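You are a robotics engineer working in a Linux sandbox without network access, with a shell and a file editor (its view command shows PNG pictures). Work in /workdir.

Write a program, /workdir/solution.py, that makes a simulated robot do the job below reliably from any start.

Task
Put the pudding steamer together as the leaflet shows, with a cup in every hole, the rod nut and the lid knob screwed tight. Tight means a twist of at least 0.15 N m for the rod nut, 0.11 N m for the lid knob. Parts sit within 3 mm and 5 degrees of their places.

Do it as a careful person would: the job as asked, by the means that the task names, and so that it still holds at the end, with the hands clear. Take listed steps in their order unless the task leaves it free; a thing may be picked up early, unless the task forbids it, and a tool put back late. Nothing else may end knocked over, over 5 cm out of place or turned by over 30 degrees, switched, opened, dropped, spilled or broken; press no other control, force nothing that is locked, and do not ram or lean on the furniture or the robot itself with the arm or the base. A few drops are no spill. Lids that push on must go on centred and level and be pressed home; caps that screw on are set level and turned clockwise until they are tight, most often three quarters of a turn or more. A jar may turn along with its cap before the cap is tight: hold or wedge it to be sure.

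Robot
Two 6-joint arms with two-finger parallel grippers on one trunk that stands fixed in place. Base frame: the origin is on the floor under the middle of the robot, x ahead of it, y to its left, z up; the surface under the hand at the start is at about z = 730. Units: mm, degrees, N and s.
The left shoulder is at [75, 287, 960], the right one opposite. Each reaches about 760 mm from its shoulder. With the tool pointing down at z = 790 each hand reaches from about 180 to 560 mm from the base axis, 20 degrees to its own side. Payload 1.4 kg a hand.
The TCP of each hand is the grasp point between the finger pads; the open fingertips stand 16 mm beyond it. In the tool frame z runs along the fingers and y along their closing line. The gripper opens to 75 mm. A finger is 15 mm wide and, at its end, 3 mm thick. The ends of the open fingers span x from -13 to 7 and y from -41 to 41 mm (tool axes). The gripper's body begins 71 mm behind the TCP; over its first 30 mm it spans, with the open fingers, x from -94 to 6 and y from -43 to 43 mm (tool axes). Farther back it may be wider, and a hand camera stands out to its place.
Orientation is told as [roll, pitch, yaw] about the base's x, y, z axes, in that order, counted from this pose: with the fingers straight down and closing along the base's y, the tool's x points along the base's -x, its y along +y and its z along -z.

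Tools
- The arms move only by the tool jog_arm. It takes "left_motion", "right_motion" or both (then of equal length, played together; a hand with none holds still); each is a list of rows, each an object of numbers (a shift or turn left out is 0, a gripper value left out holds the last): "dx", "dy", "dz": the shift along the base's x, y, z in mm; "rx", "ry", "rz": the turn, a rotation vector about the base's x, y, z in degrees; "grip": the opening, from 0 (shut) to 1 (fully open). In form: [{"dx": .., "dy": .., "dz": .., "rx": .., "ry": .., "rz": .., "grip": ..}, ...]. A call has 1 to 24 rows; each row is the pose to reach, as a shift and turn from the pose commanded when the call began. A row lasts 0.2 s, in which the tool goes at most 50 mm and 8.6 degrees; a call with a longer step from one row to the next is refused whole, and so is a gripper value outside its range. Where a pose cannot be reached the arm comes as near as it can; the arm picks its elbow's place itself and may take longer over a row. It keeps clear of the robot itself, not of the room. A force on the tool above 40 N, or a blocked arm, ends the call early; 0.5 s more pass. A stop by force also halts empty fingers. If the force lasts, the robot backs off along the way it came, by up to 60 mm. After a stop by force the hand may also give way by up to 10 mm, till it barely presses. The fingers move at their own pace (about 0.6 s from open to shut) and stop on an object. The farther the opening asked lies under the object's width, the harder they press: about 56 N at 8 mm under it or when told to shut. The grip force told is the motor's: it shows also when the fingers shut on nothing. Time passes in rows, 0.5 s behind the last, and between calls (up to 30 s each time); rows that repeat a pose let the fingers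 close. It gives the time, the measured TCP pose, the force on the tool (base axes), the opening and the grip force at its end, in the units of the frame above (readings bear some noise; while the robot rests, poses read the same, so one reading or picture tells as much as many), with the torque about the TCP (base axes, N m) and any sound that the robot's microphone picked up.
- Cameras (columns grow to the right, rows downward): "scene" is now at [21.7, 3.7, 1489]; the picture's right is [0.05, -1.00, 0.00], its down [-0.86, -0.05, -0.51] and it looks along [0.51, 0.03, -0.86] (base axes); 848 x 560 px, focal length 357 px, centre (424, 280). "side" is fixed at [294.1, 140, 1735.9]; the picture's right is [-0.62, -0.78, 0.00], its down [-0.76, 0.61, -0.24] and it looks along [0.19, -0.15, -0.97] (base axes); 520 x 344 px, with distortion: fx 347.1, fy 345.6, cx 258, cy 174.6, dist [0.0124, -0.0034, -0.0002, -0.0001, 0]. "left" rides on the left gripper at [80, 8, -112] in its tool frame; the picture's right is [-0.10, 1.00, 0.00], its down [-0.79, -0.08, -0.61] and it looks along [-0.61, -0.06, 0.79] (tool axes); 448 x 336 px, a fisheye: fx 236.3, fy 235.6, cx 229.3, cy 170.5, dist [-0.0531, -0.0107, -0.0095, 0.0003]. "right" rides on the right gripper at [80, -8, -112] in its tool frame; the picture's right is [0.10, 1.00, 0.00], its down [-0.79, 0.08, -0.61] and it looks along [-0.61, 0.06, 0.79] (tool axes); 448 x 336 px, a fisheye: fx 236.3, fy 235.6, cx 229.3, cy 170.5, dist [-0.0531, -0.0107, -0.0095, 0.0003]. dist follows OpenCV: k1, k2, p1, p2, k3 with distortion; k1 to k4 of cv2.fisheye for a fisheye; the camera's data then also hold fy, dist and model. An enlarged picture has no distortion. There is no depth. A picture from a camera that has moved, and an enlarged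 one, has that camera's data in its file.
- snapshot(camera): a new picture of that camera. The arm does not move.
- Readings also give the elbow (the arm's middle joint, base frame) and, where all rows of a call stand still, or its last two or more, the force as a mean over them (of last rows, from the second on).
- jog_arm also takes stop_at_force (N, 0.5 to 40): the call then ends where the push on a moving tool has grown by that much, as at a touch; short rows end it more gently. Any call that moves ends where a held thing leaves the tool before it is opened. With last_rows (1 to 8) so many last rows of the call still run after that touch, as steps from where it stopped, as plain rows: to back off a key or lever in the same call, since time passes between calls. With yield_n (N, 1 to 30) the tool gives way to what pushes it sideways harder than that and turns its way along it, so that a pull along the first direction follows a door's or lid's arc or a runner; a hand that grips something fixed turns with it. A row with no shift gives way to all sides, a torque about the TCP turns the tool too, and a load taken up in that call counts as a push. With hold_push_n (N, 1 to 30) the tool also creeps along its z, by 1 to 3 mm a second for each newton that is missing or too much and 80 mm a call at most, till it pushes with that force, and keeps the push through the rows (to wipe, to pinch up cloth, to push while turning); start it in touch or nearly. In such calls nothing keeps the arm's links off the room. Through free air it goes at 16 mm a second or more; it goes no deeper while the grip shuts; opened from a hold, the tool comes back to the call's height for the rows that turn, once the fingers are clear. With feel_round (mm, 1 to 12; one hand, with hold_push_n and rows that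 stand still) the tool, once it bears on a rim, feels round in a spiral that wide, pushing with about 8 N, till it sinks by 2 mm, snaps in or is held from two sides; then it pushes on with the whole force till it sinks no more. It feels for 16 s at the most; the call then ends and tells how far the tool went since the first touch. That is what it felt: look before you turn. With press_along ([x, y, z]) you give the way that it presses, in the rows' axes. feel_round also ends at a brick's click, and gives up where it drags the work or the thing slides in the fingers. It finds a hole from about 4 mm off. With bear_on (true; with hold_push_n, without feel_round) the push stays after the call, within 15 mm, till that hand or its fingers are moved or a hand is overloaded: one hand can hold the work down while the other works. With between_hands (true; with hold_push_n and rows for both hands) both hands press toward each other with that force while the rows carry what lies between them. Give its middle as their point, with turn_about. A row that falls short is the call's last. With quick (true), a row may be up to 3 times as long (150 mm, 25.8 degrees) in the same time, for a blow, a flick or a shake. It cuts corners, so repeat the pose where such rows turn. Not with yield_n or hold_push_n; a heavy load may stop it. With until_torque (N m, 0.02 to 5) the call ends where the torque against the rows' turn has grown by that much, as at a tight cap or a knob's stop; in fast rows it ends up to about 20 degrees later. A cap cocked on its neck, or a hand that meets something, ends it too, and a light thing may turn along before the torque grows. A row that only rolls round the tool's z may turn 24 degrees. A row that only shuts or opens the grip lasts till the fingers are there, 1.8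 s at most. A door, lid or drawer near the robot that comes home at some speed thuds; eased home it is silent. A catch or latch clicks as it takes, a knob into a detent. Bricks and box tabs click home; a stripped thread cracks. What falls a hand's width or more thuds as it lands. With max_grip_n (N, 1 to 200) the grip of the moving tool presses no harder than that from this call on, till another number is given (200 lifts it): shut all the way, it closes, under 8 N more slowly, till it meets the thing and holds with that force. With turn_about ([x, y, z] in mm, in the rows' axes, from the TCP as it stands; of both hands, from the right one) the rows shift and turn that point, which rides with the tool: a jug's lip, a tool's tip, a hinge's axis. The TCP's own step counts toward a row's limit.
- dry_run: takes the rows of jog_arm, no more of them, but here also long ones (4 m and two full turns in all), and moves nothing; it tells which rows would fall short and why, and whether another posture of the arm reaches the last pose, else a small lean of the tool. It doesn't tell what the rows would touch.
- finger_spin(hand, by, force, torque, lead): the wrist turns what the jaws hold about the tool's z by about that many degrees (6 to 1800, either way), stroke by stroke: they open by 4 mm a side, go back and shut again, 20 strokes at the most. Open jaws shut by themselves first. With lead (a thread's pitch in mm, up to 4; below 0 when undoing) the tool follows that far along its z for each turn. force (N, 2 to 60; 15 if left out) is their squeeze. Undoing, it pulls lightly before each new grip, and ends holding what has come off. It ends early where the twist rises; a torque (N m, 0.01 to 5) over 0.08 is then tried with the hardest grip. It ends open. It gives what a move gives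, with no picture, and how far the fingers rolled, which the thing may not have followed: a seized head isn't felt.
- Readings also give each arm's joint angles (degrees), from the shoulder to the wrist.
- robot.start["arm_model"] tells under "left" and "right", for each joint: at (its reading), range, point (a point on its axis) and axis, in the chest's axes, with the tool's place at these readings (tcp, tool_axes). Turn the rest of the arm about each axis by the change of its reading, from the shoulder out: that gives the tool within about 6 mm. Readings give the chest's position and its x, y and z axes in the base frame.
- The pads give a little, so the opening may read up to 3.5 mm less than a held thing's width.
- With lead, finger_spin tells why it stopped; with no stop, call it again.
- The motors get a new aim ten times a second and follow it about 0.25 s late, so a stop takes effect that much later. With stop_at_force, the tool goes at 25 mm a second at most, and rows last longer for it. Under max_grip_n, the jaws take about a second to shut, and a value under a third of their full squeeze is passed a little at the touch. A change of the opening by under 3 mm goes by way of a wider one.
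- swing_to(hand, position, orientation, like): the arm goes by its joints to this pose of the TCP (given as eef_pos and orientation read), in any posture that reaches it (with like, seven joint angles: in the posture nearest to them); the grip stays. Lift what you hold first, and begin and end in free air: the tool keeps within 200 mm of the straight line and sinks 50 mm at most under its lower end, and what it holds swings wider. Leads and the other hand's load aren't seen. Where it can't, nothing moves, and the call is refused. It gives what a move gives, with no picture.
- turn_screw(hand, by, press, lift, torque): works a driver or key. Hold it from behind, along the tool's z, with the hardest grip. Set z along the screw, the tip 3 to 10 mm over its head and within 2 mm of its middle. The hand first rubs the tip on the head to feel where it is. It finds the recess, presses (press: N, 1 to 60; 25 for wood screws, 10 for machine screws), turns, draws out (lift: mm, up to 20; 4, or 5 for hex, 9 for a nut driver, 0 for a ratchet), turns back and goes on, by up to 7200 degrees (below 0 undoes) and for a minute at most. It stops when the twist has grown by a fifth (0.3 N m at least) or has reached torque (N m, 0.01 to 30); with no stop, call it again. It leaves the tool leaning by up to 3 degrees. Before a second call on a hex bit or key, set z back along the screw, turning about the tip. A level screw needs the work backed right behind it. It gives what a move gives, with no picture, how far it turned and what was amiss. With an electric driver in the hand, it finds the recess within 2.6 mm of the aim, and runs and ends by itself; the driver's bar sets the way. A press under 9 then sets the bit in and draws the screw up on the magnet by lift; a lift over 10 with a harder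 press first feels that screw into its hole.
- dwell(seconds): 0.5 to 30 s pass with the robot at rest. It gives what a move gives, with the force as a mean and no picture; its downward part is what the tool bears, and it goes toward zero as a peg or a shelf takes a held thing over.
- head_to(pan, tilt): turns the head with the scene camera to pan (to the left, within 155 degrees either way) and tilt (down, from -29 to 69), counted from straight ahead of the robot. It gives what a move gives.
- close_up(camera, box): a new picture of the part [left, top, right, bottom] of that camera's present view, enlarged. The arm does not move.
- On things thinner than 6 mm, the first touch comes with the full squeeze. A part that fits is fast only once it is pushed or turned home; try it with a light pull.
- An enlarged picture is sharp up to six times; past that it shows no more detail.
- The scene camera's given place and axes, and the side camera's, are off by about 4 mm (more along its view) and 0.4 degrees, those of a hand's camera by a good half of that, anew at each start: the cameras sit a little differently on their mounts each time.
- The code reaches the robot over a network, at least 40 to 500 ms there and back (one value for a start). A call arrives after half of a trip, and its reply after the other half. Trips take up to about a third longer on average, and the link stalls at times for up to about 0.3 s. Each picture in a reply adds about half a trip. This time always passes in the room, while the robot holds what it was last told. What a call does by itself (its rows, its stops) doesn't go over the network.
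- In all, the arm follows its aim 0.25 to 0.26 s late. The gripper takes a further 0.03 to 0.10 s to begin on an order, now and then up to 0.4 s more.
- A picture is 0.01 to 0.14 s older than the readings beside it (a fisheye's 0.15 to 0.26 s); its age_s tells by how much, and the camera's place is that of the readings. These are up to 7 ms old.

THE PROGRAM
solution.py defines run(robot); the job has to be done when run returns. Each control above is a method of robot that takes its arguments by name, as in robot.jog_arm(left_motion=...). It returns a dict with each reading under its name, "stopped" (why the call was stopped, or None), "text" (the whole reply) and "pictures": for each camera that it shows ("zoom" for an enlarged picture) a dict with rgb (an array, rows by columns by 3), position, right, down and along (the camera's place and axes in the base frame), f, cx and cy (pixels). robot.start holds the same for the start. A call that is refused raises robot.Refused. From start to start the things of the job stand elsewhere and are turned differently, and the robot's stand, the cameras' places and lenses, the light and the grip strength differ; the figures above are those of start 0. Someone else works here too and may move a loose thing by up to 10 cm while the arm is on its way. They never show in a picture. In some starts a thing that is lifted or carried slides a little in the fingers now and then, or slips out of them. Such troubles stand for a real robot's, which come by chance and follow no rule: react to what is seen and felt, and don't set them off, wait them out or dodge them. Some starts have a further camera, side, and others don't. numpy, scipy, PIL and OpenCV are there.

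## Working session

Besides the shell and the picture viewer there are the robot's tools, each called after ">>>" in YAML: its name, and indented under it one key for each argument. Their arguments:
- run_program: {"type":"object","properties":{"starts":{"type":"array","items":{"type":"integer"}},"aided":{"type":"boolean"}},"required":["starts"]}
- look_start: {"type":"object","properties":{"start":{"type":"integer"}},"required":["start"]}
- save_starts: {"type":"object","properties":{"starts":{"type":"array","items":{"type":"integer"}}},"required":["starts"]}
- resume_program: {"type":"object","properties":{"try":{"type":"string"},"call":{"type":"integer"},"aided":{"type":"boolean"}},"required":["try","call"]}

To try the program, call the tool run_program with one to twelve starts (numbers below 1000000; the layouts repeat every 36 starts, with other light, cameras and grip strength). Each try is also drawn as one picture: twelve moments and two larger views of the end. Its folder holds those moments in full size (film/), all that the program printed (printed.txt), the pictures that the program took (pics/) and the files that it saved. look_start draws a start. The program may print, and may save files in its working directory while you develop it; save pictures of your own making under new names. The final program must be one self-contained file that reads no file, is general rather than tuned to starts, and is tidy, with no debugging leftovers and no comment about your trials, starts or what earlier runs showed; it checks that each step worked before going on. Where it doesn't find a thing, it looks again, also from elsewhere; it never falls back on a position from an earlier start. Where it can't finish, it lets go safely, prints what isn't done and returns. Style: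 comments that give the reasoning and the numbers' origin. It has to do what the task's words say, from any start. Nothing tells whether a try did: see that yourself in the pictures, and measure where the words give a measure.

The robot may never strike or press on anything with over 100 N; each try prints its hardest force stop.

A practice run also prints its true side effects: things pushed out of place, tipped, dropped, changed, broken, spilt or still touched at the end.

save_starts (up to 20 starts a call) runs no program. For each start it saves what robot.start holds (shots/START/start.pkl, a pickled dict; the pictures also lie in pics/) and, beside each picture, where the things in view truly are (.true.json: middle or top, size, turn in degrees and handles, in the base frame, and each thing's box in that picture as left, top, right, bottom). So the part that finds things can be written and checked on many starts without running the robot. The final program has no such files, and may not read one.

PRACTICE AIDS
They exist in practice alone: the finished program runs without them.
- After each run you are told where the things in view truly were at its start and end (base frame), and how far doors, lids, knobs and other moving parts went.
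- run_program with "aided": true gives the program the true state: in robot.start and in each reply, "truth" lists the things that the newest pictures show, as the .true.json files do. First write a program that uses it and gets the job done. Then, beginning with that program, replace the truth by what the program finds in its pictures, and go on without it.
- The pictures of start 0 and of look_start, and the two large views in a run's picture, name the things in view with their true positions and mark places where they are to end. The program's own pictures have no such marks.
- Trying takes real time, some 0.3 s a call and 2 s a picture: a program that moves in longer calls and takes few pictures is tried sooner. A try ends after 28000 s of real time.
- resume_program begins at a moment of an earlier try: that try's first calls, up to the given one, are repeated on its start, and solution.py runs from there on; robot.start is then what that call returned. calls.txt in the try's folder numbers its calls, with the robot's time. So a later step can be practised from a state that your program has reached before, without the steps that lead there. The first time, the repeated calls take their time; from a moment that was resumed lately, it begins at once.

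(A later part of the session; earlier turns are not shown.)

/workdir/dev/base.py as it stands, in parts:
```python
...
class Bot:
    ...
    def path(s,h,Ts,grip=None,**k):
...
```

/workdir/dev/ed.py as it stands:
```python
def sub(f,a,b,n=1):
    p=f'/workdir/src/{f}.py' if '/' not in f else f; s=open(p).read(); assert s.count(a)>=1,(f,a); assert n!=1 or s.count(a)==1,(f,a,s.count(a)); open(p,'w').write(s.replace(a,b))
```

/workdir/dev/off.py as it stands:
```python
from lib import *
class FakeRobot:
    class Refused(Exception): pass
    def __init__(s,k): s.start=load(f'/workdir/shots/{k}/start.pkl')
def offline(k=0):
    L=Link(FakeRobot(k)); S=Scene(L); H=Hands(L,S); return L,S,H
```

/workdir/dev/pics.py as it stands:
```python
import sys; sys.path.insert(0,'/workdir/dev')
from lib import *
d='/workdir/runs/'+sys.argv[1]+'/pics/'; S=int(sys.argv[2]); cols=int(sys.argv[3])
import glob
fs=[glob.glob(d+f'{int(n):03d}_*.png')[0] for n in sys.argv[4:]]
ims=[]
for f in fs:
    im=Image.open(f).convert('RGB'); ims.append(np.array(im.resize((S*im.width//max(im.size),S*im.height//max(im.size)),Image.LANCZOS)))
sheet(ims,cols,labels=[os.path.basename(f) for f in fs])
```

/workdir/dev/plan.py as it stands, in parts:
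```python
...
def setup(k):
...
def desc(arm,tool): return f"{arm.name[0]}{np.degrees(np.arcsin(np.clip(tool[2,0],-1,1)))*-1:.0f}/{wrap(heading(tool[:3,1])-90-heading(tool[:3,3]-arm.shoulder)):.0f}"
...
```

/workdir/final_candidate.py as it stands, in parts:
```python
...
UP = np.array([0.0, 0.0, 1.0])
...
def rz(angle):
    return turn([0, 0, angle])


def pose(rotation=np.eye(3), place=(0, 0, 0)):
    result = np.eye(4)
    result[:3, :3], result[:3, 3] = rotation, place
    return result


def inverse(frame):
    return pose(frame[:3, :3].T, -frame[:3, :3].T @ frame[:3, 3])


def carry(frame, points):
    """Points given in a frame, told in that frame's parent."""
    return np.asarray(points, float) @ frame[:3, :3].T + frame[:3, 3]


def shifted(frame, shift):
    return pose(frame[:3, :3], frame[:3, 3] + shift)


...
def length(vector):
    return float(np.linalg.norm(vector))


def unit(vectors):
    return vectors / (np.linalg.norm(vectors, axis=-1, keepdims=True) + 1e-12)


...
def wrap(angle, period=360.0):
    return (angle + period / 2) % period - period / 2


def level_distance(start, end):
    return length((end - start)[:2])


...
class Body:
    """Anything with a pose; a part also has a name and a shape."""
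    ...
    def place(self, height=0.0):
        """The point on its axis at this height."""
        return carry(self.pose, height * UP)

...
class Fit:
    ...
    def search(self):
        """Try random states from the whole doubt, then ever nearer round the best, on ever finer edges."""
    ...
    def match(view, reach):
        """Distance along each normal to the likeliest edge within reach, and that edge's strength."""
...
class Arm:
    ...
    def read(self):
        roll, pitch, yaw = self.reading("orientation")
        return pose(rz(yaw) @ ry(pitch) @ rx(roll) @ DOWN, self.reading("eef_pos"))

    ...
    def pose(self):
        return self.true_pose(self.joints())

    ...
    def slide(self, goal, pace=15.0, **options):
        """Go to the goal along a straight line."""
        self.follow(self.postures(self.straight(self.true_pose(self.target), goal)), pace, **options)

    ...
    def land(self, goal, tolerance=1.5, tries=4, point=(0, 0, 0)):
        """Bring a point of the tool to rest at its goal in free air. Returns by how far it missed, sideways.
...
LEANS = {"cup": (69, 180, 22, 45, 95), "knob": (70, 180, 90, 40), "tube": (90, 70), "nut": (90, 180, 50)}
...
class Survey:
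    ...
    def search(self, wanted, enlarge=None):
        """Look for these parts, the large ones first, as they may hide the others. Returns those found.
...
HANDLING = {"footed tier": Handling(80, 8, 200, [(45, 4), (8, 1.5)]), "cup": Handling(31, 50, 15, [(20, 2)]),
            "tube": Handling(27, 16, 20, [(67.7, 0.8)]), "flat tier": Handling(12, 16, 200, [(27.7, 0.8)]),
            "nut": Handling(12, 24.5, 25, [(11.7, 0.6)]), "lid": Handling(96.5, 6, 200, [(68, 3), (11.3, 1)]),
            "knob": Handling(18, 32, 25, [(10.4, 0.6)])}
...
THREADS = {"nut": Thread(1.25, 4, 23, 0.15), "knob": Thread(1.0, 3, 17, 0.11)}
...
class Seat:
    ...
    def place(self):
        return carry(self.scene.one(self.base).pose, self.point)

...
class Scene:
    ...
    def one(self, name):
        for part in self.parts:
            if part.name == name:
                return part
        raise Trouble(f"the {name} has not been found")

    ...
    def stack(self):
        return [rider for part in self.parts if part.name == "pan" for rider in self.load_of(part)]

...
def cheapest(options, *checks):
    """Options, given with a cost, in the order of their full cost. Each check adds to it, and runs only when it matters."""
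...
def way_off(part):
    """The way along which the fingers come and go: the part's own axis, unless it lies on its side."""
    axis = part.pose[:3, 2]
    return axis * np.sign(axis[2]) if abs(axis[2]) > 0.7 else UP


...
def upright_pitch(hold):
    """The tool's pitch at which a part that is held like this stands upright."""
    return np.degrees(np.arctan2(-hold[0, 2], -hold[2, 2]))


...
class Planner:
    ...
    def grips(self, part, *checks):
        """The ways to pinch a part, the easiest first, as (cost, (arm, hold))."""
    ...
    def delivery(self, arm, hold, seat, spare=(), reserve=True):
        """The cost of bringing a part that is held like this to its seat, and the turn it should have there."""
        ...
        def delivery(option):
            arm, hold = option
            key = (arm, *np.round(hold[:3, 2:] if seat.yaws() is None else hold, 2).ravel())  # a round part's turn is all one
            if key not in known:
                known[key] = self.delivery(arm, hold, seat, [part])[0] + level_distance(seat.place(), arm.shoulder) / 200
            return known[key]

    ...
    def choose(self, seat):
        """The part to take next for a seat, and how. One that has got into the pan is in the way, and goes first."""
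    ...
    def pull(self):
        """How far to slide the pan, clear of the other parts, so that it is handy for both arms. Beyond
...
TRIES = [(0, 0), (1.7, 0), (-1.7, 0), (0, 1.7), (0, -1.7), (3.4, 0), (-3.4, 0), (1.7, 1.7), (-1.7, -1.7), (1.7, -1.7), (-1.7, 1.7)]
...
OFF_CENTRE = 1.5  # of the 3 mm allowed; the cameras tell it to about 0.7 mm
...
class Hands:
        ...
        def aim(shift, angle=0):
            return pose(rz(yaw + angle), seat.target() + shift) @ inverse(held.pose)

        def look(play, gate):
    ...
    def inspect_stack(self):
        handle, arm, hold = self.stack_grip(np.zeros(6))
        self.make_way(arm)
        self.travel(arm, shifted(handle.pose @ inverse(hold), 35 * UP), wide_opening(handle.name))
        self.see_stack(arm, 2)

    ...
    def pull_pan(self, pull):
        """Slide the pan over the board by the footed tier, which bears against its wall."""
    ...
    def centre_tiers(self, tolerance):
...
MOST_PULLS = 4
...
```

```bash
cd /workdir/dev && cat plan.py; cat seat.py | head -40; cat ed.py
```

```text
from off import *
def rest(name,lean,head,xy,ground):
    sh=SHAPES[name]; R=rz(head)@ry(lean); a=np.radians(lean); low=(sh.outline[:,1]*np.cos(a)-sh.outline[:,0]*np.sin(a)).min(); m=R@(UP*sh.height/2)
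    return pose(R,[xy[0]-m[0],xy[1]-m[1],ground-low])
import json,glob
def setup(k):
    L,S,H=offline(k); T={}
    for f in sorted(glob.glob(f'/workdir/shots/{k}/pics/*.true.json'))[::-1]:
        d=json.load(open(f)); d=d if isinstance(d,list) else d.get('things',d)
        for t in d: T[(t['name'],tuple(t['centre']))]=t
    if not any(n=='steamer board' for n,_ in T):
        for t in load((glob.glob(f'/workdir/runs/*_start{k}/survey.pkl')+glob.glob(f'/workdir/runs/*_start{k+36}/survey.pkl'))[0])['truth']: T[(t['name'],tuple(t['centre']))]=t if t['name']=='steamer board' else dict(t,name='x')
    ps=truth_parts(list(T.values())); S.board=[p for p in ps if p.name=='board'][0]; S.board.pose=pose(rz(wrap(heading(S.board.pose[:3,0]),180)),S.board.place()); S.parts=[p for p in ps if p.name!='board']
    for p in S.parts:
        if p.tilt>12: p.pose=rest(p.name,p.tilt,180,p.centre,730)
    g=level_grid(np.eye(4),-255,300,430,6.).reshape(-1,3); S.clutter=KDTree(carry(S.board.pose,g[((g[:,1]>345)&(g[:,0]>-175))|((g[:,1]<-340)&(abs(g[:,0]-20)<122))])[:,:2])
    return L,S,H
def desc(arm,tool): return f"{arm.name[0]}{np.degrees(np.arcsin(np.clip(tool[2,0],-1,1)))*-1:.0f}/{wrap(heading(tool[:3,1])-90-heading(tool[:3,3]-arm.shoulder)):.0f}"
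def sim(k):
    L,S,H=setup(k); P=H.planner; out=[]; t0=time.time(); print(k,'pan',S.one('pan').place()[:2],'missing',S.missing(),end=' ')
    for seat in S.seats:
        if seat.base=="footed tier" and seat.name!="nut":
            d=P.pull(); out.append(f'PULL{d[:2]}') if length(d) else 0
            for p in S.stack(): p.pose=shifted(p.pose,d)
        while not seat.part:
            try: m,p=P.choose(seat)
            except Trouble as e: out.append(f'**{e}'); p=Body(np.eye(4),seat.name); S.parts.append(p); m=None
            if m: out.append(f'{seat.name[:3]}{m.cost:.0f}:{desc(m.arm,p.pose@inverse(m.hold))}')
            if m and m.goal is not None: p.pose=m.rest; out[-1]+=f'>>{desc(m.arm,m.goal@inverse(m.hold))}@{lean_of(m.goal):.0f}'; continue
            yaw=P.delivery(m.arm,m.hold,seat,[p],False)[1] if m else 0
            p.pose=pose(rz(yaw),seat.place()); seat.part=p
            if seat.name in THREADS: a,pi,h=P.strokes(p); out.append(f'S{a.name[0]}{pi}±{h}')
    print(f'{time.time()-t0:.0f}s',' '.join(out),flush=True)
if __name__=='__main__':
    for k in sys.argv[1:]: sim(int(k))
import os; os.chdir('/tmp')
import sys,glob,re; sys.path.insert(0,'/workdir/dev')
from aid import *
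import aid; aid.note=lambda *a:None
class L: readings={}
def tried(S,picture,name,frame,doubt):
    part = Body(frame, name)
    fit = Fit([picture], S.camera, [part], [Freedom([part], doubt, part.middle())], S.stack()).search().refine()
    return fit.support(part) * min(1, fit.count(part) / 60), fit.count(part)
def merit(S,pic,seat):
    name=seat.name; a=[];b=[]
    for yaw, rise in itertools.product(range(0, PERIODS.get(name, 1), 15), np.arange(0, HANDLING[name].gates[0][0] + 5, 7)):
        frame = pose(rz(yaw), seat.place() + rise * UP)
        a.append((*tried(S,pic,name,frame,[1, 1, 3, 0, 0, 5 * (name in PERIODS)]),rise)); b.append((*tried(S,pic,name,frame,[4,4, 3, 8,8, 5 * (name in PERIODS)]),rise))
    return '%s level %.2f/%d@%d askew %.2f/%d@%d'%(name,*max(a),*max(b))
for folder in sys.argv[1:]:
    calls=[int(l.split()[0]) for l in open(f'/workdir/runs/{folder}/log.txt') if '===== take_stock' in l][1:3]
    heads=sorted(glob.glob(f'/workdir/runs/{folder}/*head_picture.pkl'))
    for c in calls:
        h=[f for f in heads if int(os.path.basename(f)[:4])>=c]
        if not h: continue
        a=load(h[0]); pic=Picture(a['pics'][0]); S=restore(folder,c,link=L()).scene
        if not S.stack(): continue
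        S.follow_stack(pic)
        empty=[s for s in S.seats if not s.part]; out=[]
        if empty: out.append('EMPTY '+merit(S,pic,empty[0]))
        full=[s for s in S.seats if s.part]
        if full:
            s=full[-1]; S.parts.remove(s.part); s.vacate(); out.append('FULL '+merit(S,pic,s))
        print(folder,c,*out,sep=' | ',flush=True)
def sub(f,a,b,n=1):
    p=f'/workdir/src/{f}.py' if '/' not in f else f; s=open(p).read(); assert s.count(a)>=1,(f,a); assert n!=1 or s.count(a)==1,(f,a,s.count(a)); open(p,'w').write(s.replace(a,b))
```

```bash
cd /workdir/dev && cat > plan2.py <<'E'
from plan import *
def sim(k):
    L,S,H=setup(k); P=H.planner; out=[]; t0=time.time(); p0=S.one('pan').place()[:2]
    def dist(): return '%.0f/%.0f'%tuple(sorted(level_distance(S.one('pan').place(),a.shoulder) for a in H.arms))
    out.append(dist())
    for i,seat in enumerate(S.seats):
        if 0<i<11:
            d=P.pull()
            if length(d):
                for p in S.stack(): p.pose=shifted(p.pose,d)
                out.append(f'{"LATE" if i>5 else ""}@{i}:{d[0]:.0f},{d[1]:.0f}->{dist()}')
        while not seat.part:
            try: m,p=P.choose(seat)
            except Trouble as e: out.append(f'**{e}'); p=Body(np.eye(4),seat.name); S.parts.append(p); m=None
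            if m and seat.name in('nut','knob','lid'): out.append(f'{seat.name[:3]}{m.cost:.0f}:{desc(m.arm,p.pose@inverse(m.hold))}')
            if m and m.goal is not None: p.pose=m.rest; out[-1]+=f'>>' ; continue
            yaw=P.delivery(m.arm,m.hold,seat,[p],False)[1] if m else 0
            p.pose=pose(rz(yaw),seat.place()); seat.part=p
    print(k,' '.join(out),flush=True)
for k in sys.argv[1:]: sim(int(k))
E
(python3 plan2.py 0 1 2 3 4 5 6 7 8 9 > /tmp/a.txt &  python3 plan2.py 10 11 12 13 14 15 16 17 18 19 > /tmp/b.txt; wait); cat /tmp/a.txt /tmp/b.txt
```

```text
0 610/667 @1:-130,10->498/556 nut4:r15/0 lid8:l35/0 kno9:r40/0
1 578/646 @1:-140,-30->438/559 nut4:r10/0 lid9:l40/0 kno5:r10/0
2 532/606 @1:-40,20->506/562 nut5:r20/0 lid9:l40/0 kno8:r25/-76
3 488/567>>>> nut16:l45/-76 lid9:l40/0 kno5:r20/0
4 556/577 @1:-50,-10->508/542 nut6:r20/0 lid8:l35/0 kno6:r25/0
5 640/667 @1:-80,-10->573/594 LATE@9:-50,50->505/583 nut10:r45/0 lid8:l35/0 kno8:l25/45
6 599/619 @1:-90,-20->511/556 nut8:r30/30 lid8:l35/0 kno6:r25/0
7 640/667 @1:-150,-60->508/542 nut6:r20/0 lid9:l35/0 kno6:r25/0
8 685/718 @1:-180,-50->537/550>> nut7:r25/0 lid10:l45/0 kno8:r35/0
9 552/592 @1:-50,0->509/552 nut6:l20/-15 lid7:l30/0 kno9:r35/0
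10 466/601 nut31:r-20/9>> nut19:r50/-0>> nut4:r10/0 lid8:r35/0 kno13:r15/60
11 682/697 @1:-110,-20->574/612 @5:-60,0->521/562 nut8:r35/15 lid10:l45/0 kno7:r25/0Traceback (most recent call last):
  File "/workdir/dev/plan2.py", line 20, in <module>
    for k in sys.argv[1:]: sim(int(k))
                           ~~~^^^^^^^^
  File "/workdir/dev/plan2.py", line 3, in sim
    L,S,H=setup(k); P=H.planner; out=[]; t0=time.time(); p0=S.one('pan').place()[:2]
          ~~~~~^^^
  File "/workdir/dev/plan.py", line 13, in setup
    ps=truth_parts(list(T.values())); S.board=[p for p in ps if p.name=='board'][0]; S.board.pose=pose(rz(wrap(heading(S.board.pose[:3,0]),180)),S.board.place()); S.parts=[p for p in ps if p.name!='board']
                                              ~~~~~~~~~~~~~~~~~~~~~~~~~~~~~~~~~~^^^
IndexError: list index out of range
```

```bash
cd /workdir/dev && rm -f /tmp/m.png; ls ../runs/040_start41/pics | awk -F_ '$1>=335 && $1<=396' | grep png | tr '\n' ' '; sed -n 335,372p ../runs/040_start41/calls.txt | awk '{printf "%s:%s ", $1, substr($4,1,4)}'
```

```text
338_right.png 339_zoom.png 342_left.png 343_zoom.png 346_left.png 347_zoom.png 351_left.png 352_zoom.png 355_left.png 356_zoom.png 358_left.png 359_zoom.png 365_left.png 366_zoom.png 370_right.png 371_zoom.png 377_right.png 378_zoom.png 381_right.png 382_zoom.png 387_right.png 388_zoom.png 390_right.png 391_zoom.png 335:jog_ 336:snap 337:clos 338:jog_ 339:jog_ 340:snap 341:clos 342:jog_ 343:jog_ 344:jog_ 345:snap 346:clos 347:jog_ 348:snap 349:clos 350:jog_ 351:jog_ 352:jog_ 353:jog_ 354:jog_ 355:jog_ 356:jog_ 357:jog_ 358:jog_ 359:jog_ 360:jog_ 361:jog_ 362:jog_ 363:snap 364:clos 365:jog_ 366:jog_ 367:jog_ 368:jog_ 369:jog_ 370:jog_ 371:jog_ 372:snap 
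```

```bash
cd /workdir/dev && ls ../runs/040_start41/pics | grep png | awk -F_ '$1>=391 && $1<=440' | tr '\n' ' '; python3 pics.py 040_start41 380 3 343 347 352 356 359 366 371 378 382 388 391 $(ls ../runs/040_start41/pics | grep zoom.png | awk -F_ '$1>391{print $1}' | head -1)
```

```text
391_zoom.png 405_right.png 406_zoom.png 415_right.png 416_zoom.png 420_right.png 421_zoom.png 430_right.png 431_zoom.png 438_right.png 439_zoom.png 
```

View /tmp/m.png

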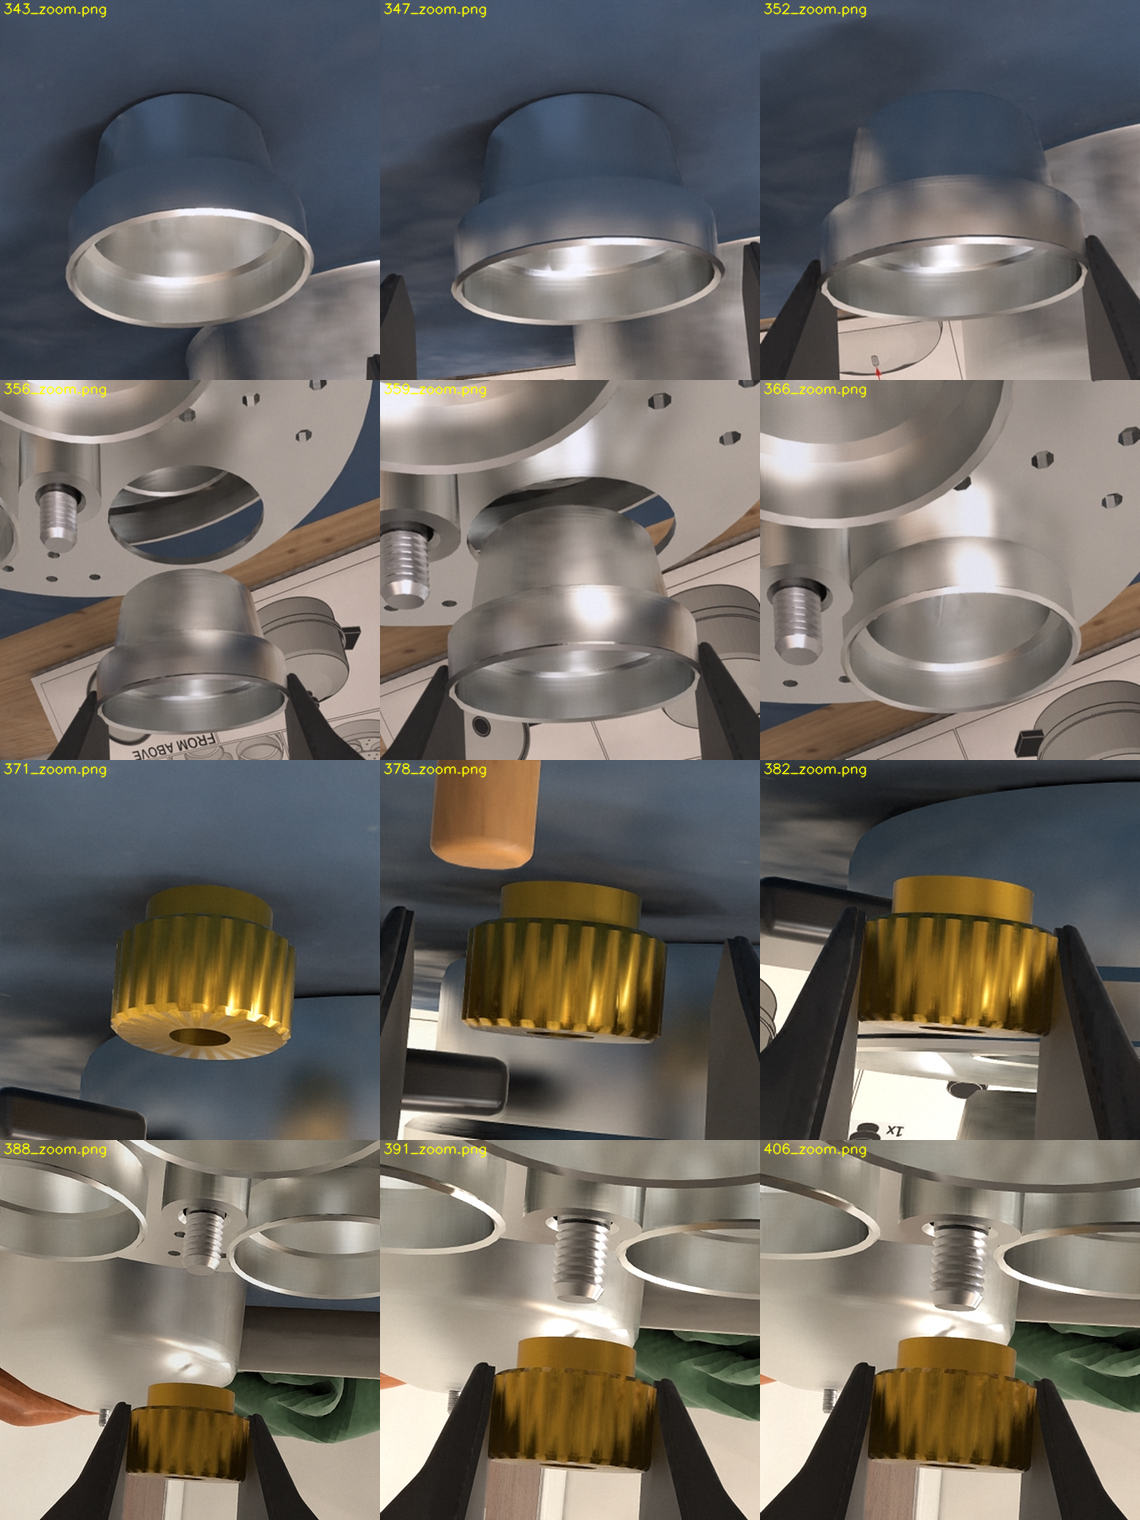

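```bash
cd /workdir/dev && rm -f /tmp/m.png; python3 pics.py 040_start41 380 3 406 416 421 431 439 438
```

```text
(no output)
```

View /tmp/m.png

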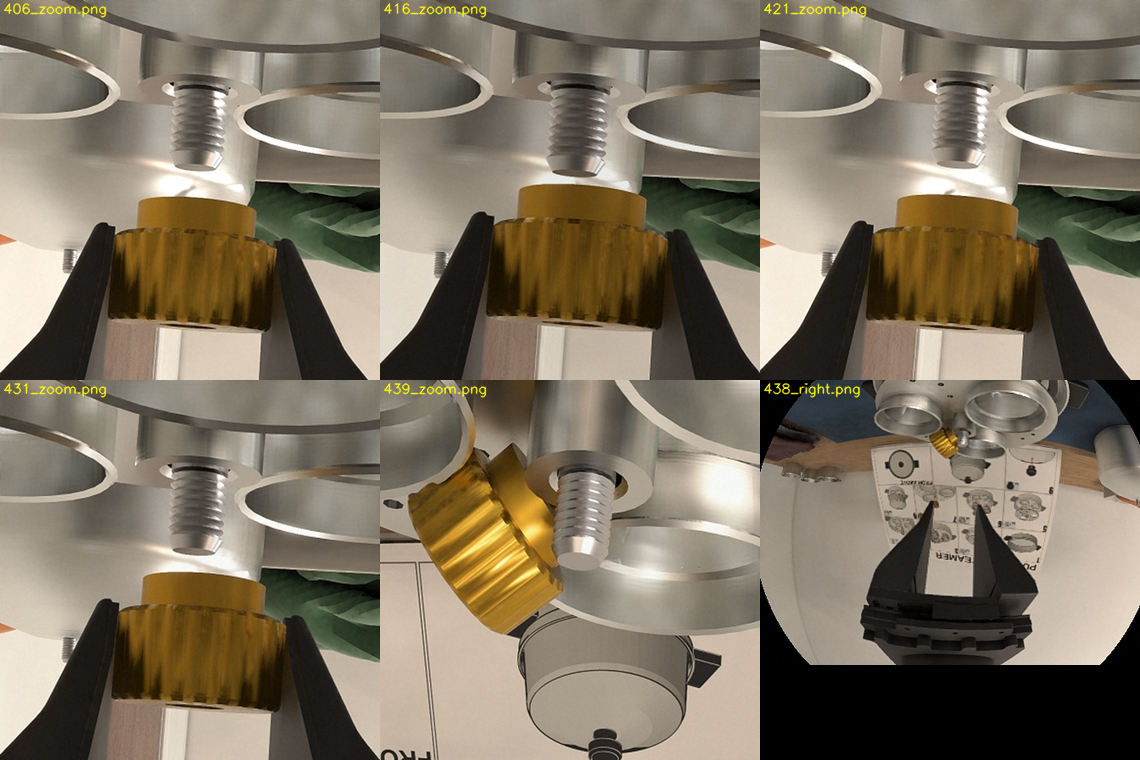

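```bash
cd /workdir/dev && cat > gates2.py <<'E'
import sys,re,glob
rows=[]
for f in sorted(sum([glob.glob(f'/workdir/runs/{p}*/log.txt') for p in sys.argv[1:]],[])):
    name=None
    for l in open(f):
        m=re.match(r'\s*\d+ put (nut|knob|tube|flat tier|lid) \[([-\d.]+) ([-\d.]+)',l)
        if m: name=m[1]; pitch=None; seq=[]; continue
        if not name: continue
        m=re.search(r'travel= ([lr])(-?\d+)/',l)
        if m and pitch is None: pitch=int(m[2])
        if 'land= pass_gate' in l: seq.append([])
        m=re.search(r'slide= pass_gate \[(\S+) (\S+) (\S+)\] miss \[(\S+) (\S+) (\S+)',l)
        if m and seq: seq[-1].append((float(m[3])+float(m[6])))
        m=re.search(r'pass_gate= \[(\S+) (\S+)',l)
        if m and (name in('nut','knob') or len(seq)>2): rows.append((name,pitch,f.split('/')[-2],' '.join('%.1f'%(min(s)-min(seq[0])) for s in seq if s),'shift %.1f'%((float(m[1])**2+float(m[2])**2)**.5),m[1],m[2]))
        if 'put=' in l or 'TROUBLE' in l: name=None
for r in sorted(rows): print(*r)
E
python3 gates2.py 028 029 03
```

```text
flat tier 20 034_start14 0.0 0.0 -9.5 shift 1.2 -1.1 -0.5
knob 10 029_start1 0.0 -0.2 -0.1 -5.6 shift 0.8 -0.2 -0.8
knob 10 029_start10 0.0 -5.8 shift 0.9 0.3 0.8
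knob 15 035_start17 0.0 0.2 0.2 0.2 -4.6 shift 1.9 -1.2 1.5
knob 16 033_start10 0.0 -4.7 shift 1.4 0.4 1.3
knob 16 034_start17 0.0 -5.4 shift 0.6 -0.1 -0.6
knob 20 030_start16 0.0 -4.7 shift 0.7 0.2 0.7
knob 20 032_start16 0.0 -0.3 -0.1 -6.0 shift 1.0 -0.3 -1.0
knob 20 033_start3 0.0 -5.2 shift 0.8 0.2 0.8
knob 25 032_start15 0.0 -5.4 shift 0.5 0.1 0.5
knob 25 034_start14 0.0 -5.2 shift 0.5 0.2 0.5
knob 25 034_start19 0.0 -5.5 shift 1.2 0.6 1.0
knob 30 029_start8 0.0 -5.1 shift 1.6 0.3 1.6
knob 30 033_start11 0.0 -5.2 shift 1.0 0.2 1.0
knob 39 034_start18 0.0 -4.9 shift 1.7 1.7 0.3
knob 40 033_start12 0.0 -5.6 shift 1.5 0.0 1.5
lid 36 029_start1 0.0 -49.9 -49.6 -59.8 shift 0.7 -0.5 0.5
lid 45 032_start16 0.0 -49.6 -51.6 -52.9 shift 1.1 0.8 -0.8
nut 9 034_start17 0.0 -0.3 0.2 -3.6 shift 1.8 -0.4 -1.8
nut 10 029_start1 0.0 -0.7 -0.6 0.0 -0.1 -3.9 shift 1.7 1.6 -0.7
nut 10 029_start10 0.0 -3.5 shift 0.1 0.0 0.1
nut 14 032_start16 0.0 -0.5 -0.6 -4.4 shift 2.7 -0.8 -2.6
nut 15 030_start16 0.0 0.1 -0.1 -3.6 shift 2.5 -0.8 -2.4
nut 15 033_start10 0.0 -0.4 -1.0 -4.8 shift 2.3 -0.8 -2.2
nut 19 034_start14 0.0 -4.4 shift 0.5 -0.2 -0.5
nut 20 032_start15 0.0 0.8 -0.2 -3.6 shift 1.7 -0.9 -1.5
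nut 20 034_start19 0.0 -3.8 shift 0.4 -0.2 -0.3
nut 25 029_start8 0.0 -3.5 shift 0.5 0.1 0.5
nut 25 033_start11 0.0 -3.6 shift 1.0 -0.2 -1.0
nut 30 029_start6 0.0 -0.4 -0.5 -0.5 -3.3 shift 1.7 -1.6 0.6
nut 34 033_start12 0.0 -0.2 0.3 -2.8 shift 0.4 0.0 0.4
nut 34 034_start18 0.0 -3.8 shift 0.4 -0.0 -0.4
nut 44 033_start3 0.0 0.0 -0.6 -4.0 shift 0.9 -0.9 -0.0
tube 15 034_start17 0.0 0.1 -10.2 shift 0.2 -0.2 -0.1
tube 20 029_start6 0.0 0.6 -8.7 shift 0.5 -0.4 -0.3
tube 20 029_start8 0.0 -0.2 -8.0 shift 0.1 -0.1 -0.1
```

```bash
cd /workdir/dev && cat > gates3.py <<'E'
import sys,re,glob
rows=[]
for f in sorted(sum([glob.glob(f'/workdir/runs/{p}*/log.txt') for p in sys.argv[1:]],[])):
    name=None
    for l in open(f):
        m=re.match(r'\s*\d+ put (nut|knob) \[([-\d.]+) ([-\d.]+)',l)
        if m: name=m[1]; pitch=None; seq=[]; continue
        if not name: continue
        m=re.search(r'travel= ([lr])(-?\d+)/',l)
        if m and pitch is None: pitch=int(m[2])
        m=re.search(r'slide= pass_gate \[(\S+) (\S+) (\S+)\] miss \[(\S+) (\S+) (\S+).*F \[\S+ \S+ (\S+)\]',l)
        if m: seq.append((float(m[6])-8,m[7]))
        m=re.search(r'pass_gate= \[(\S+) (\S+)',l)
        if m: rows.append((name,pitch,'tap %.1f F%s'%seq[0],'last F',seq[-1][1],'shift %.1f'%((float(m[1])**2+float(m[2])**2)**.5),m[1],m[2],len(seq)))
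        if 'put=' in l or 'TROUBLE' in l: name=None
for r in sorted(rows): print(*r)
E
python3 gates3.py 028 029 03; sed -n '/^class Fit/,$p' ../src/s3_vision.py
```

```text
knob 10 tap -2.3 F2.1 last F 3.4 shift 0.8 -0.2 -0.8 7
knob 10 tap -2.4 F1.6 last F 1.8 shift 0.9 0.3 0.8 3
knob 15 tap -1.0 F2.8 last F 0.4 shift 1.9 -1.2 1.5 9
knob 16 tap -1.8 F4.8 last F 1.6 shift 1.4 0.4 1.3 3
knob 16 tap 0.8 F3.8 last F 1.5 shift 0.6 -0.1 -0.6 3
knob 20 tap -0.7 F3.6 last F 1.5 shift 1.0 -0.3 -1.0 7
knob 20 tap -0.9 F2.1 last F -0.1 shift 0.8 0.2 0.8 3
knob 20 tap -1.8 F2.9 last F -0.4 shift 0.7 0.2 0.7 3
knob 25 tap -0.6 F2.3 last F 3.1 shift 0.5 0.1 0.5 4
knob 25 tap -0.6 F3.0 last F 2.0 shift 0.5 0.2 0.5 3
knob 25 tap -1.1 F2.6 last F 2.0 shift 1.2 0.6 1.0 3
knob 30 tap -0.9 F3.6 last F 3.2 shift 1.0 0.2 1.0 3
knob 30 tap -2.3 F0.8 last F 1.5 shift 1.6 0.3 1.6 3
knob 39 tap -1.1 F3.4 last F 4.6 shift 1.7 1.7 0.3 3
knob 40 tap -0.9 F3.0 last F 2.9 shift 1.5 0.0 1.5 3
nut 9 tap 0.2 F2.9 last F 5.6 shift 1.8 -0.4 -1.8 8
nut 10 tap -0.4 F5.9 last F 5.7 shift 1.7 1.6 -0.7 11
nut 10 tap -1.1 F3.7 last F 4.5 shift 0.1 0.0 0.1 3
nut 14 tap 1.3 F0.9 last F 2.7 shift 2.7 -0.8 -2.6 7
nut 15 tap 0.1 F3.7 last F -0.1 shift 2.5 -0.8 -2.4 7
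nut 15 tap 0.8 F6.7 last F 4.5 shift 2.3 -0.8 -2.2 8
nut 19 tap 0.6 F4.2 last F 4.1 shift 0.5 -0.2 -0.5 3
nut 20 tap 0.1 F6.4 last F 3.0 shift 1.7 -0.9 -1.5 7
nut 20 tap 0.4 F6.2 last F 4.0 shift 0.4 -0.2 -0.3 3
nut 25 tap -1.4 F3.4 last F 1.7 shift 0.5 0.1 0.5 3
nut 25 tap 1.0 F4.9 last F 3.0 shift 1.0 -0.2 -1.0 3
nut 30 tap -1.2 F2.8 last F 2.1 shift 1.7 -1.6 0.6 9
nut 34 tap -1.4 F3.3 last F 5.3 shift 0.4 0.0 0.4 7
nut 34 tap 0.1 F2.5 last F 4.1 shift 0.4 -0.0 -0.4 3
nut 44 tap -0.4 F1.8 last F 3.1 shift 0.9 -0.9 -0.0 7
class Fit:
    """The poses that make the drawn edges of some parts meet the edges in pictures from one camera.
    Screens only hide things. Minor freedoms are too small to be searched; they only take up small errors."""

    def __init__(self, pictures, camera, parts, freedoms, screens=(), minor=()):
        self.pictures, self.camera, self.parts, self.screens = pictures, camera, list(parts), list(screens)
        self.freedoms, self.major = list(freedoms) + list(minor), len(freedoms)
        self.columns = np.cumsum([0] + [freedom.basis.shape[1] for freedom in self.freedoms])
        self.state = np.zeros(self.columns[-1])  # in standard deviations
        self.spread = np.eye(len(self.state))
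        self.views = []

    def pose_of(self, body, minor=True):
        result = body.pose
        for index in reversed(range(len(self.freedoms) if minor else self.major)):
            freedom, state = self.freedoms[index], self.state[self.columns[index]:self.columns[index + 1]]
            if body in freedom.bodies:
                result = nudged(result, freedom.basis @ state, freedom.pivot)
        return result

    def draw(self):
        """Find the edge points in sight, their pixels, and how these move with the state."""
        camera = self.pose_of(self.camera)
        eye, to_camera = camera[:3, 3], inverse(camera)
        poses = {body: self.pose_of(body) for body in self.parts + self.screens}
        edges = [part.shape.edges_from(poses[part], eye) for part in self.parts]
        owner = np.repeat(np.arange(len(edges)), [len(rows) for rows in edges])
        edges = np.concatenate(edges)
        wanted = np.any([picture.inside(picture.project(carry(to_camera, edges[:, PLACE])))
                         for picture in self.pictures], axis=0)
        for body, frame in poses.items():
            if body in self.parts and isinstance(body.shape, Gripper):
                continue  # only its outline is drawn
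            back = inverse(frame)
            wanted[wanted] = ~body.shape.hides(carry(back, edges[wanted, PROBE]), carry(back, eye))
        edges, owner = edges[wanted], owner[wanted]
        motion = np.zeros((len(edges), 3, len(self.state)))
        for freedom, first, last in zip(self.freedoms, self.columns, self.columns[1:]):
            share = np.array([float(part in freedom.bodies) - (self.camera in freedom.bodies) for part in self.parts])
            lever = (edges[:, PLACE] - freedom.pivot)[:, :, None]
            swept = np.cross(np.radians(freedom.basis[3:])[None], lever, axis=1)
            motion[:, :, first:last] = share[owner, None, None] * (freedom.basis[:3] + swept)
        self.views = []
        for picture in self.pictures:
            pixels = picture.project(carry(to_camera, edges[:, PLACE]))
            seen = picture.inside(pixels)
            rows, pixels = edges[seen], pixels[seen]
            lens = np.stack([picture.project(carry(to_camera, rows[:, PLACE] + 0.01 * axis)) - pixels
                             for axis in np.eye(3)], axis=2) / 0.01
            normal = unit(np.einsum("nij,nj->ni", lens, rows[:, TANGENT])) @ [[0, 1], [-1, 0]]
            normal *= np.where(np.einsum("ni,nij,nj->n", normal, lens, rows[:, INWARD]) < 0, -1, 1)[:, None]
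            self.views.append(dict(picture=picture, pixels=pixels, normal=normal, owner=owner[seen],
                                   motion=lens @ motion[seen], edges=rows,
                                   noise=np.hypot(0.3, rows[:, SLACK] * np.linalg.norm(lens, axis=(1, 2)) / 1.4)))

    def score(self, steps, blur, shading=1.0):
        """How well edges of the right direction and shading lie under the drawn ones, for each trial step."""
        total, count = np.zeros(len(steps)), 0
        for view in self.views:
            if not len(view["pixels"]):
                continue
            every = slice(None, None, 1 + len(view["pixels"]) // 250)
            zoom = view["picture"].focal[0] / min(picture.focal[0] for picture in self.pictures)
            level = int(np.clip(np.round(np.log2(blur * zoom)), 0, 4))
            pixels = view["pixels"][every] + np.einsum("nij,kj->kni", view["motion"][every], steps, optimize=True)
            x, y = view["normal"][every].T
            shade = shading * view["edges"][every, SHADE]
            wanted = np.stack([x * x - y * y, 2 * x * y, shade * x, shade * y], 1).astype(np.float32)
            total += sample(view["picture"].field(level), pixels / 2 ** level).reshape(len(steps), -1) @ wanted.ravel()
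            count += len(wanted)
        return total / max(count, 1)

    def search(self):
        """Try random states from the whole doubt, then ever nearer round the best, on ever finer edges."""
        self.draw()
        widest = min(picture.focal[0] for picture in self.pictures)
        rows = np.concatenate([np.einsum("ni,nij->nj", view["normal"], view["motion"])
                               * widest / view["picture"].focal[0] for view in self.views])
        if len(rows) < 8:
            return self
        rows[:, self.columns[self.major]:] = 0
        power, ways = np.linalg.eigh(rows.T @ rows / len(rows))
        power, ways = power[-self.columns[self.major]:], ways[:, -self.columns[self.major]:]
        effect = np.sqrt(np.maximum(power, 1e-9))  # pixels for one standard deviation along each way
        finest = widest / max(picture.focal[0] for picture in self.pictures)
        blur, seeds, width = max(effect.max() / 4, finest), np.zeros((1, len(effect))), 1.3 * np.ones(len(effect))
        tries = int(np.clip(150 * np.prod(np.maximum(effect / blur, 1)), 200, 5000))
        while True:
            steps = seeds[:, None] + RANDOM.normal(size=(len(seeds), tries, len(effect))) * width * (effect > blur / 3)
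            steps[:, 0] = seeds
            steps = steps.reshape(-1, len(effect))
            merit = self.score(steps @ ways.T, blur) - 0.004 * ((self.state + steps @ ways.T) ** 2).sum(1)
            order = np.argsort(-merit)
            kept = [order[0]]
            for index in order[1:300]:
                if len(kept) < 8 and np.linalg.norm((steps[kept] - steps[index]) * effect, axis=1).min() > 1.5 * blur:
                    kept.append(index)
            if blur < 0.75 * finest:
                break
            seeds, tries, width, blur = steps[kept], 120, np.minimum(0.7, 0.6 * blur / effect), blur * 0.6
        self.state = self.state + ways @ steps[order[0]]
        return self

    @staticmethod
    def match(view, reach):
        """Distance along each normal to the likeliest edge within reach, and that edge's strength."""
        offsets = np.linspace(-1, 1, 25) * reach[:, None]
        slopes = sample(view["picture"].slopes, view["pixels"][:, None] + offsets[..., None] * view["normal"][:, None])
        x, y = view["normal"].T[:, :, None, None]
        across, along = slopes[..., :2] * x + slopes[..., 2:] * y, slopes[..., 2:] * x - slopes[..., :2] * y
        strength = np.linalg.norm(across, axis=2)
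        merit = np.sqrt(np.maximum(strength - np.linalg.norm(along, axis=2), 0))
        merit *= np.where(across[..., 0] * view["edges"][:, SHADE, None] < 0, 0.4, 1.0)
        merit *= np.exp(-(offsets / reach[:, None]) ** 2)
        peak = (strength[:, 1:-1] >= strength[:, :-2]) & (strength[:, 1:-1] > strength[:, 2:])
        best, each = (merit[:, 1:-1] * peak).argmax(1) + 1, np.arange(len(reach))
        before, at, after = (strength[each, best + k] for k in (-1, 0, 1))
        fine = np.clip(0.5 * (before - after) / (before - 2 * at + after - 1e-9), -1, 1) * reach / 12
        found = peak[each, best - 1] & (at > 1.5 * np.linalg.norm(along[each, best], axis=1))
        return offsets[each, best] + fine, at * found

    def refine(self, reaches=(5, 3.5, 2.5, 2, 2)):
        """Least squares on the distances to the nearest edges; those far off count for little."""
        for reach in reaches:
            self.draw()
            self.views = [view for view in self.views if len(view["pixels"])]
            if not self.views:
                break
            for view in self.views:
                view["gap"], view["strength"] = self.match(view, reach + 1.5 * view["noise"])
                view["rows"] = np.einsum("ni,nij->nj", view["normal"], view["motion"])
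            rows, gap, noise, strength, owner = (np.concatenate([view[key] for view in self.views])
                                                 for key in ("rows", "gap", "noise", "strength", "owner"))
            # A part's errors go together, so however many points it has, they count as 30 at most.
            trust = strength ** 2 / (strength ** 2 + 5.0 ** 2)
            trust *= np.minimum(1, 30 / (np.bincount(owner, trust) + 1e-9))[owner] / noise ** 2
            step = np.zeros(len(self.state))
            for tolerance in (0.6 * reach, 0.4 * reach, 0.25 * reach, 0.2 * reach):
                weight = trust / (1 + ((gap - rows @ step) / (tolerance + 1.5 * noise)) ** 2) ** 2
                self.spread = np.linalg.inv(rows.T @ (rows * weight[:, None]) + np.eye(len(step)))
                step = self.spread @ (rows.T @ (weight * gap) - self.state)
            self.state = self.state + step
            for view in self.views:
                view["met"] = (view["strength"] > 2.5) & (abs(view["gap"] - view["rows"] @ step) < 0.4 + 1.5 * view["noise"])
        return self

    def count(self, part):
        return sum(int((view["owner"] == self.parts.index(part)).sum()) for view in self.views)

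    def support(self, part):
        """The share of a part's edge points in sight that lie on an edge of the picture."""
        met = sum(int(view["met"][view["owner"] == self.parts.index(part)].sum()) for view in self.views)
        return met / max(self.count(part), 10)
```

```bash
cd /workdir && rm -rf /tmp/src_v5 && cp -r src /tmp/src_v5 && cd dev && cat > /tmp/e1.py <<'E'
import sys; sys.path.insert(0,'/workdir/dev')
from ed import sub
sub('s8_hands','''TRIES = [(0, 0), (1.7, 0), (-1.7, 0), (0, 1.7), (0, -1.7), (3.4, 0), (-3.4, 0), (1.7, 1.7), (-1.7, -1.7), (1.7, -1.7), (-1.7, 1.7)]''',
'''TRIES = [(0, 0), (-1.7, 0), (1.7, 0), (-3.4, 0), (3.4, 0), (0, 1.7), (0, -1.7), (-1.7, -1.7), (1.7, 1.7), (-1.7, 1.7), (1.7, -1.7)]''')
sub('s8_hands','''        Where the part is stopped tells how far the camera misjudges distances, and so also how far the aim is off
        along its line of sight. A threaded part sinks by only 4 to 6 mm, so it first taps the thread's end on purpose."""
        sight = aim(np.zeros(3))[:3, :3] @ (arm.held.place() - arm.mount[:3, 3])
        ahead, slope = unit(sight * [1, 1, 0]), length(sight[:2]) / -sight[2]
        error = None
        for count, (forward, aside) in enumerate([(0, 5.5)] * threaded + TRIES):
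            shift = (forward - 0.8 * slope * (error or 0)) * ahead + aside * np.cross(UP, ahead) + (top + (error or 0)) * UP
            arm.land(aim(shift + 4.5 * UP), play, 5, arm.held.place())
            for depth in (8,) if aside > 5 else (10, 14):
                arm.slide(aim(shift - depth * UP), 5.0)
                height = (carry(arm.pose(), arm.held.place()) - carry(aim(shift), arm.held.place()))[2]
                if aside < 5 and height < (-2.6 if threaded else -4):
                    return shift * [1, 1, 0]
                if height > -1:  # any lower, it may be only the joints' friction that holds it up
                    break
            if error is None:
                error = float(np.clip(height, -3.5, 3.5))
''','''        Where the part is stopped tells how far the camera misjudges distances, and so also how far the aim is off
        along its line of sight. A threaded part sinks by only 4 to 6 mm, so it first taps the thread's end on purpose,
        and the camera has to confirm that it has sunk, rather than tipped in the fingers."""
        def height():
            return (carry(arm.pose(), arm.held.place()) - carry(aim(shift), arm.held.place()))[2]

        sight = unit(aim(np.zeros(3))[:3, :3] @ (arm.held.place() - arm.mount[:3, 3]))
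        ahead = unit(sight * [1, 1, 0])
        slope = length(sight[:2]) * -sight[2] / (sight[2] ** 2 + 1 / 9)  # least squares, with a touch three times as sure as the camera
        error = None
        for count, (forward, aside) in enumerate([(0, 5.5)] * threaded + TRIES):
            shift = (forward - slope * (error or 0)) * ahead + aside * np.cross(UP, ahead) + (top + (error or 0)) * UP
            arm.land(aim(shift + 4.5 * UP), play, 5, arm.held.place())
            for depth in (8,) if aside > 5 else (10, 14):
                arm.slide(aim(shift - depth * UP), 5.0)
                if aside < 5 and height() < (-2.6 if threaded else -4):
                    if threaded:
                        look(1, top)
                    if height() < -1.8:
                        return shift * [1, 1, 0]
                if height() > -1:  # any lower, it may be only the joints' friction that holds it up
                    break
            if error is None:
                error = float(np.clip(height(), -3.5, 3.5))
''')
sub('s8_hands','''        handle = next((part for part in self.scene.stack() if part.name == "nut"), self.scene.one("footed tier"))
''','''        fitted = {part.name: part for part in self.scene.stack()}
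        handle = fitted.get("nut", fitted["footed tier"])
        rise = 11 * ("flat tier" in fitted and "nut" not in fitted)  # the flat tier's hub leaves only the rod's end free
''')
sub('s8_hands','self.planner.grips(handle, strain)','self.planner.grips(handle, strain, rise=rise)')
sub('s7_planner','def grips(self, part, *checks):','def grips(self, part, *checks, rise=0):')
sub('s7_planner','way_off(part), HANDLING[part.name].height\n','way_off(part), HANDLING[part.name].height + rise\n')
sub('s7_planner','''        return next(cheapest([(abs(wrap(yaw - ahead)) / 30, yaw) for yaw in yaws], strain), (np.inf, None))''',
'''        # Beyond 40 degrees of pitch the camera sees a small part edge-on, and can hardly tell how far away it is.
        edge_on = 2 * max(0, upright_pitch(hold) - 40) * (seat.name in THREADS)
        return next(cheapest([(edge_on + abs(wrap(yaw - ahead)) / 30, yaw) for yaw in yaws], strain), (np.inf, None))''')
sub('s6_scene','(0, *LEANS[name][:2])','(0, *LEANS[name][:3])')
sub('s9_job','''        if clear and seat.base == "footed tier" and seat.name != "nut":  # the rod is still bare, and can be pinched
            while self.pulls < MOST_PULLS and length(hands.planner.pull()):
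                self.pulls += 1
                hands.pull_pan(hands.planner.pull())
            hands.centre_tiers(OFF_CENTRE + 1)
        if clear and seat.name == "lid":  # turning the nut has pushed the tiers about in the pan, and the lid will hide them
            hands.inspect_stack()
            hands.centre_tiers(OFF_CENTRE)
''','''        if clear and seat.name not in ("footed tier", "knob"):  # the tiers stand in the open pan, and can be pinched
            while self.pulls < MOST_PULLS and length(hands.planner.pull()):
                self.pulls += 1
                hands.pull_pan(hands.planner.pull())
            if seat.name == "lid":  # turning the nut has pushed the tiers about in the pan, and the lid will hide them
                hands.inspect_stack()
            hands.centre_tiers(OFF_CENTRE + (seat.name != "lid"))
''')
sub('s9_job','MOST_PULLS = 4','MOST_PULLS = 6')
E
python3 /tmp/e1.py && python3 - <<'E'
import re
s=open('/workdir/dev/aid.py').read()
print('ok')
E
cat off.py | head -30; grep -n "cannot reach" -B3 -A3 ../runs/040_start49/printed.txt
```

```text
ok
from lib import *
class FakeRobot:
    class Refused(Exception): pass
    def __init__(s,k): s.start=load(f'/workdir/shots/{k}/start.pkl')
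def offline(k=0):
    L=Link(FakeRobot(k)); S=Scene(L); H=Hands(L,S); return L,S,H
1-Setback: the left arm stopped: stopped in row 12 (left hand): the held thing left the tool; the commanded pose is now the measured one.
2-Setback: the left arm stopped: stopped in row 7 (left hand): the held thing left the tool; the commanded pose is now the measured one.
3:Setback: the right arm cannot reach [498.   0. 933.].
4-The steamer is put together.
```

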